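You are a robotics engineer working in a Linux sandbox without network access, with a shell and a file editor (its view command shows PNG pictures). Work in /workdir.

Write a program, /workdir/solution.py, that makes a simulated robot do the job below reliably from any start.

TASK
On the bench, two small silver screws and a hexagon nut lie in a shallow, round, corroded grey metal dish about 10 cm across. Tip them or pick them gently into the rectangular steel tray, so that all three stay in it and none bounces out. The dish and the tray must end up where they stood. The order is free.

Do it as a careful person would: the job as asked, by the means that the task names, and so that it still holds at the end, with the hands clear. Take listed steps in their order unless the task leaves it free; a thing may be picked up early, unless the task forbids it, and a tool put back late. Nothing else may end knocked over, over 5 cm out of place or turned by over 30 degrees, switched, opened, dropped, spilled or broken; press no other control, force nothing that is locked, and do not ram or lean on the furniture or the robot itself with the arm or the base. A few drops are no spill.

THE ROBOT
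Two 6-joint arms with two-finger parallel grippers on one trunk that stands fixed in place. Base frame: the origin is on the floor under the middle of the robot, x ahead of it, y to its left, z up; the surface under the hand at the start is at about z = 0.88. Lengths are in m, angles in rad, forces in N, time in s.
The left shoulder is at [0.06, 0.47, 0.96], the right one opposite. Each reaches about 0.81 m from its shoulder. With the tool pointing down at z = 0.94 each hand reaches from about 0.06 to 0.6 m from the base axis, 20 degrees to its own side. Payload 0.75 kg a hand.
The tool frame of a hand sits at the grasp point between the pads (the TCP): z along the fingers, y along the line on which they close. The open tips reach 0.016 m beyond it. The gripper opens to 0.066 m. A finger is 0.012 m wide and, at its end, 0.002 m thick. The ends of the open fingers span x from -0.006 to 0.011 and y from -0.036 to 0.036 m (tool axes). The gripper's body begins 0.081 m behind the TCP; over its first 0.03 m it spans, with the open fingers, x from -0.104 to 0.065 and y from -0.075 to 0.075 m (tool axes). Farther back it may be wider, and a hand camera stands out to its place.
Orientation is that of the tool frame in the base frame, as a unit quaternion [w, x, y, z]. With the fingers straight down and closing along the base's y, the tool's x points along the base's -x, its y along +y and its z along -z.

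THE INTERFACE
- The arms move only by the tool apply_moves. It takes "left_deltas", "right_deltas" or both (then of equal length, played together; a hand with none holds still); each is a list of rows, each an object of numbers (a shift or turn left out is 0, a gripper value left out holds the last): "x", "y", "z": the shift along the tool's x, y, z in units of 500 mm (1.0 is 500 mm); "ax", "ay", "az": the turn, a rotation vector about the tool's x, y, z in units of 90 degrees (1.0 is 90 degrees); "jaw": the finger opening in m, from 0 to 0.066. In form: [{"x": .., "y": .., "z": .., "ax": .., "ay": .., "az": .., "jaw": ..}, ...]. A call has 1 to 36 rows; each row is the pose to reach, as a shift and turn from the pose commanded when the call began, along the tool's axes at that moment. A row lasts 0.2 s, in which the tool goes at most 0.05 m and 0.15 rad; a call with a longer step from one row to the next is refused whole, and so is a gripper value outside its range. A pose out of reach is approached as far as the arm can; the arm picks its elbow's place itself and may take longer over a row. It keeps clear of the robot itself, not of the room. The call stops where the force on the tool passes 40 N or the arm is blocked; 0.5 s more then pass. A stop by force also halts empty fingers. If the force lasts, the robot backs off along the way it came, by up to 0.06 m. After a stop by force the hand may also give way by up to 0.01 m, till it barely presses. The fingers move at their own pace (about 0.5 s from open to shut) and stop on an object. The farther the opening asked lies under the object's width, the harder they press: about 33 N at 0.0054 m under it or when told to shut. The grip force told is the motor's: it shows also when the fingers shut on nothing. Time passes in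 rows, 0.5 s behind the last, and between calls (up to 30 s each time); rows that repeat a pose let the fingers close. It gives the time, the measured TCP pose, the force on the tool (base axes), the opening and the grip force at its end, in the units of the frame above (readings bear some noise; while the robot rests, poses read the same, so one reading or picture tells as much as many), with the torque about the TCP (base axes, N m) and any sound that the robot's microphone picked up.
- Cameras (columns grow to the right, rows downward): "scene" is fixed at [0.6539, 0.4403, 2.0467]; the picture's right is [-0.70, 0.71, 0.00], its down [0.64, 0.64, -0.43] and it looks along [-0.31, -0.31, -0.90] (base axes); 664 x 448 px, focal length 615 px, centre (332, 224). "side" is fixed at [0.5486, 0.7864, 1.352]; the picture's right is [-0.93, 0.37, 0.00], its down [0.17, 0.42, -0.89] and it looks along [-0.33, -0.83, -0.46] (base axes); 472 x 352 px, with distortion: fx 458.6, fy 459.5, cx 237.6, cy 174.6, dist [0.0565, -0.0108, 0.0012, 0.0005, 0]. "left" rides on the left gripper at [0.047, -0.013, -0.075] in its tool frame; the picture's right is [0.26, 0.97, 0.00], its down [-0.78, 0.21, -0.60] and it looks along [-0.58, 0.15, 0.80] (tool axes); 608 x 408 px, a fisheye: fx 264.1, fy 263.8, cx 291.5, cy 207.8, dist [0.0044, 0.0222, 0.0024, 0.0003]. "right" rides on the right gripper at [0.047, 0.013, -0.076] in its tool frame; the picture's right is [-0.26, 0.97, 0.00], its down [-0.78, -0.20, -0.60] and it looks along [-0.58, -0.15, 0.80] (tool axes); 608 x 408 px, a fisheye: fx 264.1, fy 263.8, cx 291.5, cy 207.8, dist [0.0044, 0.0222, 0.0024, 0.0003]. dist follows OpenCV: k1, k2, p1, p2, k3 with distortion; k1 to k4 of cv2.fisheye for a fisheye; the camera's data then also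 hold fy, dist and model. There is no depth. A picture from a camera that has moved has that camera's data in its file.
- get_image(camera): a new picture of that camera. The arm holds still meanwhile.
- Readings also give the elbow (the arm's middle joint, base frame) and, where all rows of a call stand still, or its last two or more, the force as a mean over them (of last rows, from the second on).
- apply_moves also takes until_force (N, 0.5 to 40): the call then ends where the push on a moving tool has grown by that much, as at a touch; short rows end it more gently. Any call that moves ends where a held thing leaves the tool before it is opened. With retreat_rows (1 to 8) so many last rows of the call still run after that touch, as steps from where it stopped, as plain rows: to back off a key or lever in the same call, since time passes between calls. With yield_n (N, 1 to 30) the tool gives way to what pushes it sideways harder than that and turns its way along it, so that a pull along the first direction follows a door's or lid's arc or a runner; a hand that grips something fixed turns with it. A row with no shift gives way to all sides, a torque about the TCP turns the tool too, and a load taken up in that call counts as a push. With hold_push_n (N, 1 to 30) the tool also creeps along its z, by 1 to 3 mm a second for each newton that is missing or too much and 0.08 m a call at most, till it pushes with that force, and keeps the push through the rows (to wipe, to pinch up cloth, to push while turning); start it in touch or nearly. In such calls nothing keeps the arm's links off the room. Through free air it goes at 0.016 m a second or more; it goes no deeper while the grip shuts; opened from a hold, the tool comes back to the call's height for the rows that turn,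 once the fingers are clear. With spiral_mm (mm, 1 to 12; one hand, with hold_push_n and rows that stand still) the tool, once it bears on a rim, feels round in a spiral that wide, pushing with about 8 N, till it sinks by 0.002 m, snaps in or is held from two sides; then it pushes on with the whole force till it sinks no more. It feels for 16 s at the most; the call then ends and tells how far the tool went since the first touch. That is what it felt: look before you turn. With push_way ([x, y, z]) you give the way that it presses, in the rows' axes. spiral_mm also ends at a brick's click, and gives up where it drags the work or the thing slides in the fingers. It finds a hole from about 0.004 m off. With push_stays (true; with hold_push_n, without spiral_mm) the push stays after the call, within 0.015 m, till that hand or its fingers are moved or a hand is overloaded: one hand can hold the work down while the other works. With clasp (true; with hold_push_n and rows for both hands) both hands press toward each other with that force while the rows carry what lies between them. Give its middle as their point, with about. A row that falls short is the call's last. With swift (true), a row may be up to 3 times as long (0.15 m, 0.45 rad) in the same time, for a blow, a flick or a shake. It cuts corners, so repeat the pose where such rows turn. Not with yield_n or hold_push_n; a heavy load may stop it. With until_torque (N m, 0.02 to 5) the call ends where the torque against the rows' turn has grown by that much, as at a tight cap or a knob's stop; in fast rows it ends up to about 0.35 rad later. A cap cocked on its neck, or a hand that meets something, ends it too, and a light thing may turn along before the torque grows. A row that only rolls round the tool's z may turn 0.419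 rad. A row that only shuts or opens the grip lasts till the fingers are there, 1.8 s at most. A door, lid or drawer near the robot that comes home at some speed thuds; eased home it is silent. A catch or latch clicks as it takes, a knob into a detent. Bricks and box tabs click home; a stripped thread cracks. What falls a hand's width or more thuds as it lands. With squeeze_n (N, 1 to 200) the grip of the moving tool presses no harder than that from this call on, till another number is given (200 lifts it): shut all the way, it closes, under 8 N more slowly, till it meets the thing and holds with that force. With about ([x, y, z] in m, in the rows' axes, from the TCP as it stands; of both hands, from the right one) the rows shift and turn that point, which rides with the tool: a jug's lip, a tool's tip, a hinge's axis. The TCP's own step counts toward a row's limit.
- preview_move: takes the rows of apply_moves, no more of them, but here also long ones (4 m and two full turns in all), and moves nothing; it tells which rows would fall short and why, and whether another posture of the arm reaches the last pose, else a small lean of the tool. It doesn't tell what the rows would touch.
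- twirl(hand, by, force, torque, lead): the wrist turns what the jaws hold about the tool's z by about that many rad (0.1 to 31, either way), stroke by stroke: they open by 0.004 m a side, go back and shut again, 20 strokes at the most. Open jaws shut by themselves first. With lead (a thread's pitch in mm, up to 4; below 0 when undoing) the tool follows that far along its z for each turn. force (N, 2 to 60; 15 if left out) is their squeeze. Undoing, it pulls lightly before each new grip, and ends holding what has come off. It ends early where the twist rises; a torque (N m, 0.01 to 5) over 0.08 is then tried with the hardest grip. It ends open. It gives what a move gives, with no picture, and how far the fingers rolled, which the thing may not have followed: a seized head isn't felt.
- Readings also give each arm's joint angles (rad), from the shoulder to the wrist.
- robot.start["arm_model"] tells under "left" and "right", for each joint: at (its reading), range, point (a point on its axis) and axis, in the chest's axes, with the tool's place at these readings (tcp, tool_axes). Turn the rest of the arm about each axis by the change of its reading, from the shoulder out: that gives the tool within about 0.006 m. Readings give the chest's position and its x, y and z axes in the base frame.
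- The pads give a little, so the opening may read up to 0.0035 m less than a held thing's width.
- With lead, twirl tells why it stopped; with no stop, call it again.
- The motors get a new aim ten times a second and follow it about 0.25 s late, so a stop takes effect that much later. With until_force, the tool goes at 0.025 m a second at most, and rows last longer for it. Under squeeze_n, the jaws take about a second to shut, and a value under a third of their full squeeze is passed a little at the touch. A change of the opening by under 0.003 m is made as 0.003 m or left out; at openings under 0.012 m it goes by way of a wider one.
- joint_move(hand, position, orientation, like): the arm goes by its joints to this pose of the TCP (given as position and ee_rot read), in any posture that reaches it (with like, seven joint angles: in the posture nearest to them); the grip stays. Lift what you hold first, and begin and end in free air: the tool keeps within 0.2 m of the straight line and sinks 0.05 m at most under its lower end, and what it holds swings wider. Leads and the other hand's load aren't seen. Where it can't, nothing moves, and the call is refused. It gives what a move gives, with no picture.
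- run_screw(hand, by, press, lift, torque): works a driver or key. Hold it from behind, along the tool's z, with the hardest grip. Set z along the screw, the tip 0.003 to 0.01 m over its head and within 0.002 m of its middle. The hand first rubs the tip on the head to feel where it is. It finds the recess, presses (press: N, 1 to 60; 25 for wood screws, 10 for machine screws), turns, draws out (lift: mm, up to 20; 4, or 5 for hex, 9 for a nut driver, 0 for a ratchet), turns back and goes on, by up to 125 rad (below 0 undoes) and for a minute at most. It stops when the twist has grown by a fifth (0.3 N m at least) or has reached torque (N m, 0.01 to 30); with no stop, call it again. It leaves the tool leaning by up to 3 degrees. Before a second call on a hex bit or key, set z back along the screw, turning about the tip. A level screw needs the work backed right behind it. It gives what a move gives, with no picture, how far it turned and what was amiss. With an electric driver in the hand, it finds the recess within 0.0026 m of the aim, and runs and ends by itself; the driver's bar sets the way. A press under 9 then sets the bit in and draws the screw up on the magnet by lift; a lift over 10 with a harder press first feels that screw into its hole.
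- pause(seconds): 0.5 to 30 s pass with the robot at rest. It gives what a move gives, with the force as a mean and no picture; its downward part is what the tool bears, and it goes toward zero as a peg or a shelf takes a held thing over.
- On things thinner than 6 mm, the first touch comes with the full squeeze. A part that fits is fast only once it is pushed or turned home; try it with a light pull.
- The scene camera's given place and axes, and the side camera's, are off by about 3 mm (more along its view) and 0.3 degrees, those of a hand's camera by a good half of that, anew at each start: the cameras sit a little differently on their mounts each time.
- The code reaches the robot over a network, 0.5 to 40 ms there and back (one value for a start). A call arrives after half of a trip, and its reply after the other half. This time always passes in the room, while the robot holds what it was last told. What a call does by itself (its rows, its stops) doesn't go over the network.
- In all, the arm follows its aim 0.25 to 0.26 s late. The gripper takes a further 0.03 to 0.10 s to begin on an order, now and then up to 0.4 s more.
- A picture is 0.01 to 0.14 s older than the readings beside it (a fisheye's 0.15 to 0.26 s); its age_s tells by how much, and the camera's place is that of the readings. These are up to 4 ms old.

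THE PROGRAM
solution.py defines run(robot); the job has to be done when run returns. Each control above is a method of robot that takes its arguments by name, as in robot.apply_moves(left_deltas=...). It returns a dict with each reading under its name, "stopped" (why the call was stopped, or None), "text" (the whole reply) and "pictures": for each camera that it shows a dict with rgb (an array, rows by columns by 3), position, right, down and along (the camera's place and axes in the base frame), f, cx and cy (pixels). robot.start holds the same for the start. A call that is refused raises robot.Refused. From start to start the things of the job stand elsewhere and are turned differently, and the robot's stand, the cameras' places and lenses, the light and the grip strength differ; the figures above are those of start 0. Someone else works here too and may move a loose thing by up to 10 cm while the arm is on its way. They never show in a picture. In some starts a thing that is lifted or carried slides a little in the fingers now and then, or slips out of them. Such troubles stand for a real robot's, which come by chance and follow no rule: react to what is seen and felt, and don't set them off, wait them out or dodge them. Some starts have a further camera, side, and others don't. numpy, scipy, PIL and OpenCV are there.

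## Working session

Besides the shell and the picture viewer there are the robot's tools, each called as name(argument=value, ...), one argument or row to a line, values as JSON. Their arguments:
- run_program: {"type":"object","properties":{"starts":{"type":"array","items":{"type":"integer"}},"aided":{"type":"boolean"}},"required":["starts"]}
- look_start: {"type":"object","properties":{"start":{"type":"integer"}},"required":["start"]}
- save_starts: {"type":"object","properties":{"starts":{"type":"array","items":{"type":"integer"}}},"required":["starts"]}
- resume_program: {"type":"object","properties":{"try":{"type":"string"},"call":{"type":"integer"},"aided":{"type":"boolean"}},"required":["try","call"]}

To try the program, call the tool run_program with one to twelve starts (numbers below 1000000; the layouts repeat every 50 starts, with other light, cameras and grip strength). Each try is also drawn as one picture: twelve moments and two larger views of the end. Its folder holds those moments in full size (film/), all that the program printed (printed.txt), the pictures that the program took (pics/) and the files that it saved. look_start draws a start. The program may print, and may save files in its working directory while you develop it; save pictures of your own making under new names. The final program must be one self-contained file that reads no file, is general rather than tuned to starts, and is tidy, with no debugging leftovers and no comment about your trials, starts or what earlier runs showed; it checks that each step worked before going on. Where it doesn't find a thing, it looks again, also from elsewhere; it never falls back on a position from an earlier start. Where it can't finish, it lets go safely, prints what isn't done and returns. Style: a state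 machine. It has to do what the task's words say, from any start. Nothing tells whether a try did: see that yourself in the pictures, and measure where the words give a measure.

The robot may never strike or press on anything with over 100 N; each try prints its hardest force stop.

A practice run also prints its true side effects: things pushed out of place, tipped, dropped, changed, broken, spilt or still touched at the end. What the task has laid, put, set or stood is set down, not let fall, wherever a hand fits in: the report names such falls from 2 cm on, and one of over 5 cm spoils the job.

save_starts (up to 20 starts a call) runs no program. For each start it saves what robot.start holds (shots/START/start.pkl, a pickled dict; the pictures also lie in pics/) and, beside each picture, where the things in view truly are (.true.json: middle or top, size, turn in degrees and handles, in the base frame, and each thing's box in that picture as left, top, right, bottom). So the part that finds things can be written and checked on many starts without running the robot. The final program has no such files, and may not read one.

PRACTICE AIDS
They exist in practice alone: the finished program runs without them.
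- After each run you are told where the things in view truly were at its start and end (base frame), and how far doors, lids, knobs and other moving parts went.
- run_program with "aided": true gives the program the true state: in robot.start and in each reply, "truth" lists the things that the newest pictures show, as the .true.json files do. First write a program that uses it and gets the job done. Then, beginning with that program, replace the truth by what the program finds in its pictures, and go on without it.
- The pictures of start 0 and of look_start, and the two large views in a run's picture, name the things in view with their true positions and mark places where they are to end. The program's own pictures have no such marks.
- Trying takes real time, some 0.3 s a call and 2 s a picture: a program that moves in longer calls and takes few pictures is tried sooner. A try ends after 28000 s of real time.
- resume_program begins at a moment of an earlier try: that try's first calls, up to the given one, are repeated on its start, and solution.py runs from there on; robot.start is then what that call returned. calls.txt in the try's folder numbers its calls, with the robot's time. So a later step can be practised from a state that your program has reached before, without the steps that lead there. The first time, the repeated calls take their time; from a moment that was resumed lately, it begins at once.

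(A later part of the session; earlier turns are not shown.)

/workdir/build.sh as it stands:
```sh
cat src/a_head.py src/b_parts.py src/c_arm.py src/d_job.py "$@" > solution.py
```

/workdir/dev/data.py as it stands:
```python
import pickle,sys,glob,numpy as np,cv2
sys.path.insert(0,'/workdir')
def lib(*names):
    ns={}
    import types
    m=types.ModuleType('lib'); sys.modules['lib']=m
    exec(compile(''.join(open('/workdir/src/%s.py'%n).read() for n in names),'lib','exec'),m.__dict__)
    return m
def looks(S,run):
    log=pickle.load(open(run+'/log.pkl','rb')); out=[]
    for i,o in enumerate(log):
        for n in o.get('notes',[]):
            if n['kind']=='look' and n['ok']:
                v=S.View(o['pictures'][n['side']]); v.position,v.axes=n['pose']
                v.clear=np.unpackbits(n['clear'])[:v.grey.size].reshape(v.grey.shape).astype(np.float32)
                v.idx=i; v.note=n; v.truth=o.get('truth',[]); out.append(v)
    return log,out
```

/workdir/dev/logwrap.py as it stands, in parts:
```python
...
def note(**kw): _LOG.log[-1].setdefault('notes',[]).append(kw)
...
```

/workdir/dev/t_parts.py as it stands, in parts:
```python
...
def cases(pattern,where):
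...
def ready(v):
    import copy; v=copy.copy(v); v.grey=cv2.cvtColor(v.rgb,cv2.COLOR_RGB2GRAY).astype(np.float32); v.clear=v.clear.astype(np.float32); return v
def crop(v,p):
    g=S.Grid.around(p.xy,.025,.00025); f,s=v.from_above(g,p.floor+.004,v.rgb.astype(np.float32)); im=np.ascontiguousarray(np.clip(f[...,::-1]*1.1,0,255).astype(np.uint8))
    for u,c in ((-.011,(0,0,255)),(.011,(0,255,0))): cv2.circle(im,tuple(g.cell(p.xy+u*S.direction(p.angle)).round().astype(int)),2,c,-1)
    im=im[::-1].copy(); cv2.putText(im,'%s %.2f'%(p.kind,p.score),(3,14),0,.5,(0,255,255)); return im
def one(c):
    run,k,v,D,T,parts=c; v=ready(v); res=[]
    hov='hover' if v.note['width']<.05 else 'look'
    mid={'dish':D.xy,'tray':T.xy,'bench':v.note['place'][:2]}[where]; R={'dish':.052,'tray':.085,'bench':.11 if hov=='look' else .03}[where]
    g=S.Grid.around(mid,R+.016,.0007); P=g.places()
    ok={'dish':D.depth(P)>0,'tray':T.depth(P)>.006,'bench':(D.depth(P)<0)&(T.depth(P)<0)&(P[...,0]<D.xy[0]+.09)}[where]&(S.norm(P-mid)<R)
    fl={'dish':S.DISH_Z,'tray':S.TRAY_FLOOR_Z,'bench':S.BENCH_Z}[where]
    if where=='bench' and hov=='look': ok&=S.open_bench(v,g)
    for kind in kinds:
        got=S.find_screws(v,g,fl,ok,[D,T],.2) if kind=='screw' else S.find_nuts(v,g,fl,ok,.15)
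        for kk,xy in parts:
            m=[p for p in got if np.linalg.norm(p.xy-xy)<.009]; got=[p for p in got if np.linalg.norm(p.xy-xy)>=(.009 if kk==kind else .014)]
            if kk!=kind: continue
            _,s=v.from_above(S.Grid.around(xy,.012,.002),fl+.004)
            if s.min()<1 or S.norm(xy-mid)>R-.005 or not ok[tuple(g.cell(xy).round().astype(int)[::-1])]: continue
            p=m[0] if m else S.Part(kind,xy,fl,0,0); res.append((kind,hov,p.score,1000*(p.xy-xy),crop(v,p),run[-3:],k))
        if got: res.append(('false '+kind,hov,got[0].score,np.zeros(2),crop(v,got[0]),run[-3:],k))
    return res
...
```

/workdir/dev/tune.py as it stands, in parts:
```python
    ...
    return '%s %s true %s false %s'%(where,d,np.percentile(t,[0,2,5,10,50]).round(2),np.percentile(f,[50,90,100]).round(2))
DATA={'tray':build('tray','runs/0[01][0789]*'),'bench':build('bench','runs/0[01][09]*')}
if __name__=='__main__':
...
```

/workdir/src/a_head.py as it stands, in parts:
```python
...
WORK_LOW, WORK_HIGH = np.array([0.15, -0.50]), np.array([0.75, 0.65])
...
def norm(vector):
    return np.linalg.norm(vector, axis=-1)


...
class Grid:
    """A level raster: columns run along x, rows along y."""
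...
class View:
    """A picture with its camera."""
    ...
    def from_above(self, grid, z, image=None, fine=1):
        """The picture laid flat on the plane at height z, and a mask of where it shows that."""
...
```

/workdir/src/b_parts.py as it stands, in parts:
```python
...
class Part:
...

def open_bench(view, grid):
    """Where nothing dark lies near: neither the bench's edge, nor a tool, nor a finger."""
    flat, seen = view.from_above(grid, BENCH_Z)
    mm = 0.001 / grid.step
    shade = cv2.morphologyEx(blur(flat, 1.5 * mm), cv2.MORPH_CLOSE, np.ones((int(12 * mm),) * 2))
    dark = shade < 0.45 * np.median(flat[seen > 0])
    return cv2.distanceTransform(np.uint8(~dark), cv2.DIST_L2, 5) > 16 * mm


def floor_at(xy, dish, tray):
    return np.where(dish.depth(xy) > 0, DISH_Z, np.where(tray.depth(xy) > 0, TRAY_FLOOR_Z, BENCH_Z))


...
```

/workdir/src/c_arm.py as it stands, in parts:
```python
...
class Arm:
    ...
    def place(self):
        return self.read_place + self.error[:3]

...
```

View /tmp/a.png

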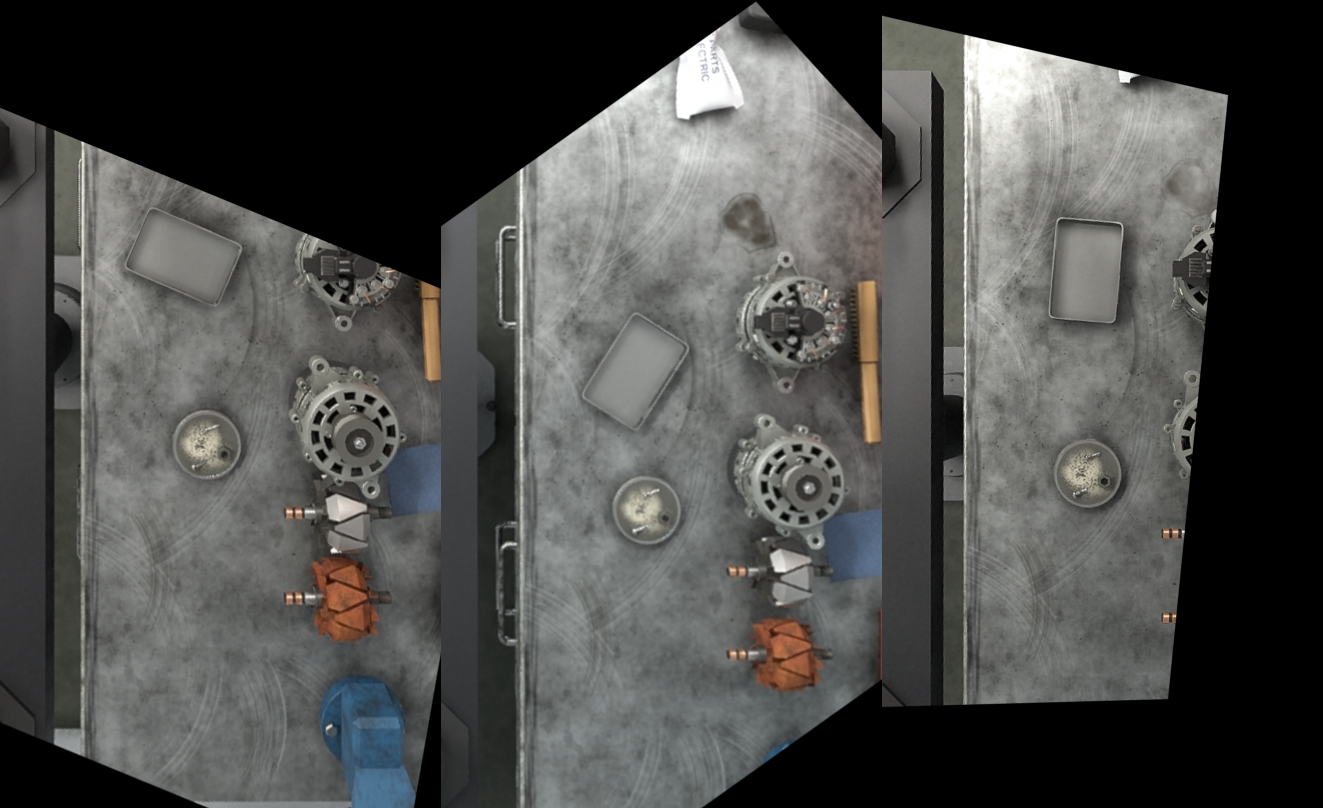

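```bash
cd /workdir && cat > /tmp/front.py <<'E'
import sys; sys.path.insert(0,'/workdir/dev')
from data import *
S=lib('a_head')
def front_edge(view, inside):
    grid = S.Grid((S.WORK_LOW[0], inside[1] - 0.2), (inside[0], inside[1] + 0.2), 0.002)
    flat, seen = view.from_above(grid, S.BENCH_Z, fine=2)
    shade = np.ma.median(np.ma.masked_where(seen == 0, flat), axis=0)
    dark = np.flatnonzero((shade < 0.7 * np.ma.median(shade[-40:])).filled(False))
    return grid.place((dark.max(initial=0), 0))[0], shade/np.ma.median(shade[-40:])
for run in sorted(glob.glob('runs/0[01][0789]*')):
    log=pickle.load(open(run+'/log.pkl','rb'))
    o=next(o for o in log[1:] if o['call'][0]=='get_image'); v=S.View(o['pictures']['scene'])
    d=[t['centre'] for t in log[0]['truth'] if t['name'].startswith('corroded')][0]
    x,sh=front_edge(v,d); i=int((d[0]-.19-.15)/.002)
    print(run[-3:],'%.0f %.2f %.2f |'%(1000*(x-d[0]),sh[i-8:i].min(),sh[i+4:].min()),end=' ')
E
python /tmp/front.py
```

```text
t50 -192 0.54 0.81 | t52 -198 0.28 0.81 | t53 -190 0.60 0.88 | t54 -194 0.52 0.83 | t55 -186 0.38 0.79 | t56 -188 0.55 0.83 | t57 -188 0.31 0.84 | t58 -184 0.60 0.56 | t59 -190 0.34 0.90 | t60 -192 0.56 0.86 | t61 -194 0.48 0.90 | t62 -264 0.77 0.94 | t63 -186 0.37 0.78 | t65 -188 0.44 0.84 | t66 -190 0.56 0.85 | t67 -194 0.48 0.78 | t68 -188 0.70 0.84 | t73 -188 0.43 0.79 | t64 -198 0.66 0.94 | t69 -190 0.37 0.81 | t70 -196 0.54 0.85 | t71 -192 0.57 0.86 | t72 -194 0.36 0.80 | t74 -194 0.30 0.82 | t75 -194 0.70 0.84 | t76 -194 0.57 0.88 | t77 -188 0.44 0.83 | t78 -188 0.37 0.85 | t79 -190 0.30 0.79 | t80 -186 0.47 0.79 | 100 -194 0.53 0.84 | 102 -190 0.41 0.83 | 103 -190 0.66 0.85 | t81 -188 0.30 0.82 | t82 -192 0.43 0.80 | t83 -190 0.41 0.80 | t84 -204 0.49 0.81 | t85 -196 0.32 0.82 |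 t86 -194 0.58 0.88 | t87 -188 0.49 0.84 | t88 -192 0.66 0.84 | t89 -188 0.64 0.81 | 
```

```bash
cd /workdir && cat > /tmp/front.py <<'E'
import sys; sys.path.insert(0,'/workdir/dev')
from data import *
S=lib('a_head')
def front_edge(view, inside):
    grid = S.Grid((S.WORK_LOW[0], inside[1] - 0.25), (inside[0], inside[1] + 0.25), 0.002)
    flat, seen = view.from_above(grid, S.BENCH_Z, np.log(view.grey + 8), fine=2)
    steps = np.ma.masked_where(seen[:, 2:] * seen[:, :-2] == 0, flat[:, 2:] - flat[:, :-2])
    st=np.abs(np.ma.median(steps, axis=0)).filled(0)
    lines = np.flatnonzero(st > 0.1)
    return grid.place((lines.max(initial=0), 0))[0], st
for run in sorted(glob.glob('runs/0[01][0789]*')):
    log=pickle.load(open(run+'/log.pkl','rb'))
    o=next(o for o in log[1:] if o['call'][0]=='get_image'); v=S.View(o['pictures']['scene'])
    d=[t['centre'] for t in log[0]['truth'] if t['name'].startswith('corroded')][0]
    x,sh=front_edge(v,d); i=int((d[0]-.19-.15)/.002)
    print(run[-3:],'%.0f %.2f %.2f |'%(1000*(x-d[0]),sh[i-4:i+10].max(),sh[i+14:].max()),end=' ')
E
python /tmp/front.py
```

```text
t50 -184 0.72 0.03 | t52 -174 0.60 0.02 | t53 -170 0.79 0.04 | t54 -172 0.88 0.02 | t55 -178 1.02 0.07 | t56 -168 0.82 0.06 | t57 -180 1.26 0.07 | t58 -170 0.84 0.09 | t59 -168 1.48 0.08 | t60 -184 0.64 0.03 | t61 -188 1.07 0.02 | t62 -186 0.73 0.05 | t63 -166 1.02 0.07 | t65 -166 0.77 0.07 | t66 -186 0.69 0.03 | t67 -174 0.84 0.03 | t68 -168 0.75 0.07 | t73 -168 1.01 0.07 | t64 -192 0.87 0.02 | t69 -182 1.14 0.07 | t70 -186 0.71 0.02 | t71 -184 0.72 0.02 | t72 -186 0.96 0.03 | t74 -182 0.68 0.06 | t75 -174 0.75 0.03 | t76 -188 0.59 0.05 | t77 -180 0.96 0.05 | t78 -182 0.68 0.05 | t79 -168 0.58 0.07 | t80 -178 0.81 0.07 | 100 -188 0.68 0.02 | 102 -168 0.94 0.05 | 103 -170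 0.76 0.04 | t81 -178 1.01 0.08 | t82 -172 0.94 0.02 | t83 -182 1.08 0.05 | t84 -182 0.59 0.09 | t85 -182 0.60 0.05 | t86 -186 0.68 0.02 | t87 -162 1.02 0.10 | t88 -172 0.71 0.03 | t89 -180 0.76 0.09 | 
```

```bash
cd /workdir && cat > /tmp/edge.py <<'E'
import sys; sys.path.insert(0,'/workdir/dev')
from t_parts import *
ims=[]
for run,k,v,D,T,parts in cases('runs/0[01][09]*','bench'):
    for kk,xy in parts:
        if kk=='edge' and S.norm(xy-v.note['place'][:2])<.13:
            v=ready(v); p=S.Part('nut',xy,.887,0,0); im=crop(v,p); cv2.putText(im,'%s %d %.0f'%(run[-3:],k,1000*v.position[2]-880),(3,190),0,.5,(0,255,255)); ims.append(im)
while len(ims)%6: ims.append(ims[0]*0)
cv2.imwrite('/tmp/a.png',np.vstack([np.hstack(ims[i:i+6]) for i in range(0,len(ims),6)]))
E
python /tmp/edge.py
```

```text
(no output)
```

View /tmp/a.png

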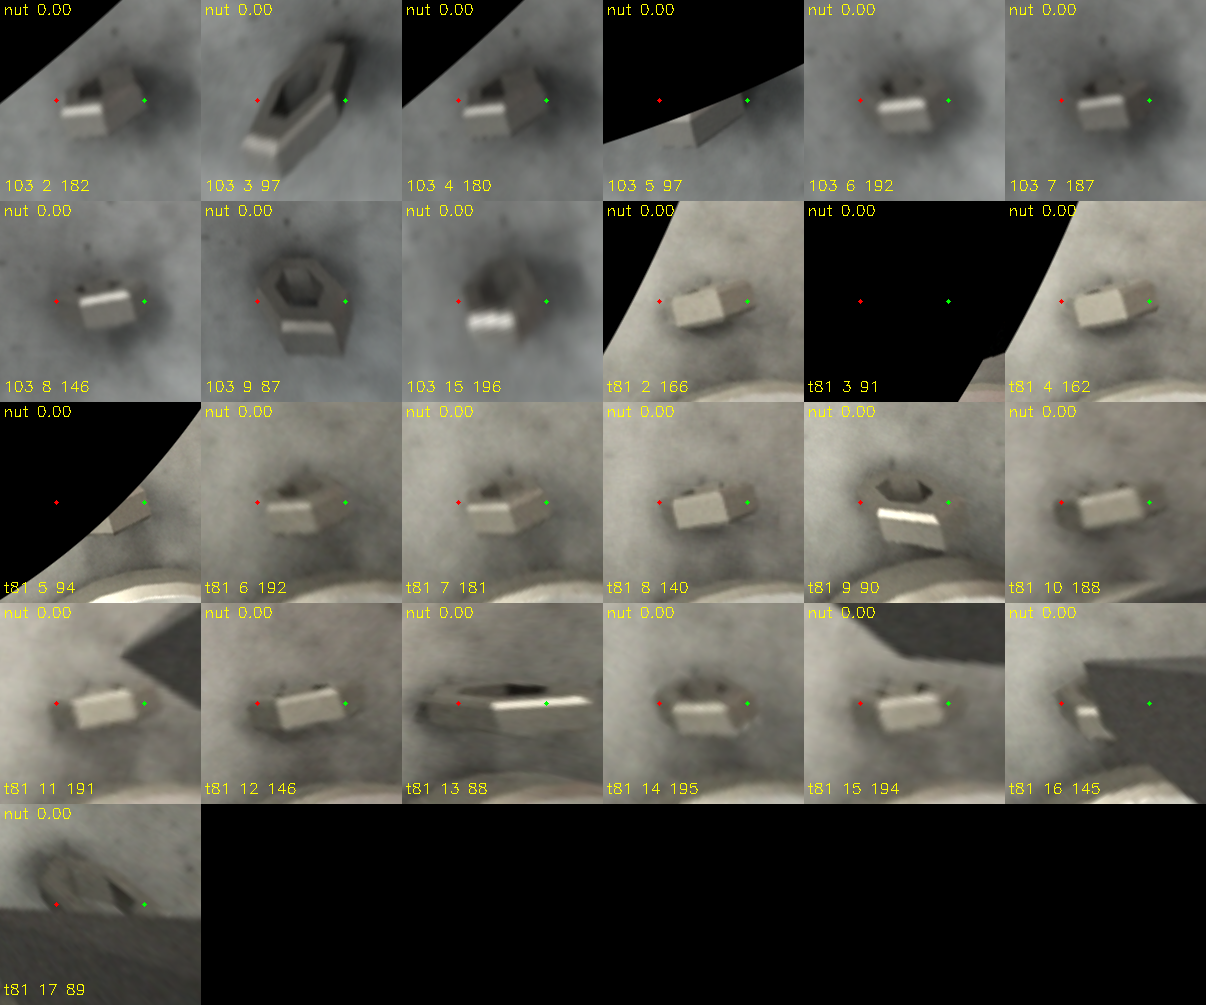

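```bash
cd /workdir && python - <<'E'
p='src/b_parts.py'; s=open(p).read()
a=s.index('def open_bench'); b=s.index('def floor_at(')
s=s[:a]+s[b:]
open(p,'w').write(s)
p='dev/t_parts.py'; s=open(p).read()
s=s.replace("    if where=='bench' and hov=='look': ok&=S.open_bench(v,g)\n","    if where=='bench': ok&=P[...,0]>D.xy[0]-.175\n")
open(p,'w').write(s)
E
export OMP_NUM_THREADS=1; python dev/t_parts.py 'runs/0[01][09]*' bench screw; python -c "
import cv2,numpy as np
cv2.imwrite('/tmp/a.png',np.vstack([cv2.imread('/tmp/tray.png')[[*range(0,201),*range(402,603)]],cv2.imread('/tmp/bench.png')[:402]]))"
```

```text
('false screw', 'hover') 34 score [0.24 0.25 0.25 0.34 0.49 0.56 0.64]
('false screw', 'look') 154 score [0.21 0.23 0.24 0.37 0.49 0.51 0.55]
('screw', 'hover') 23 score [0.41 0.59 0.83 0.95 0.97 0.98 0.98] mean [ 1.12 -0.54] sd [1.28 1.75]
('screw', 'look') 99 score [0.48 0.58 0.72 0.9  0.97 0.97 0.98] mean [0.68 0.03] sd [0.83 0.85]
228 views 0.6892319886307967
```

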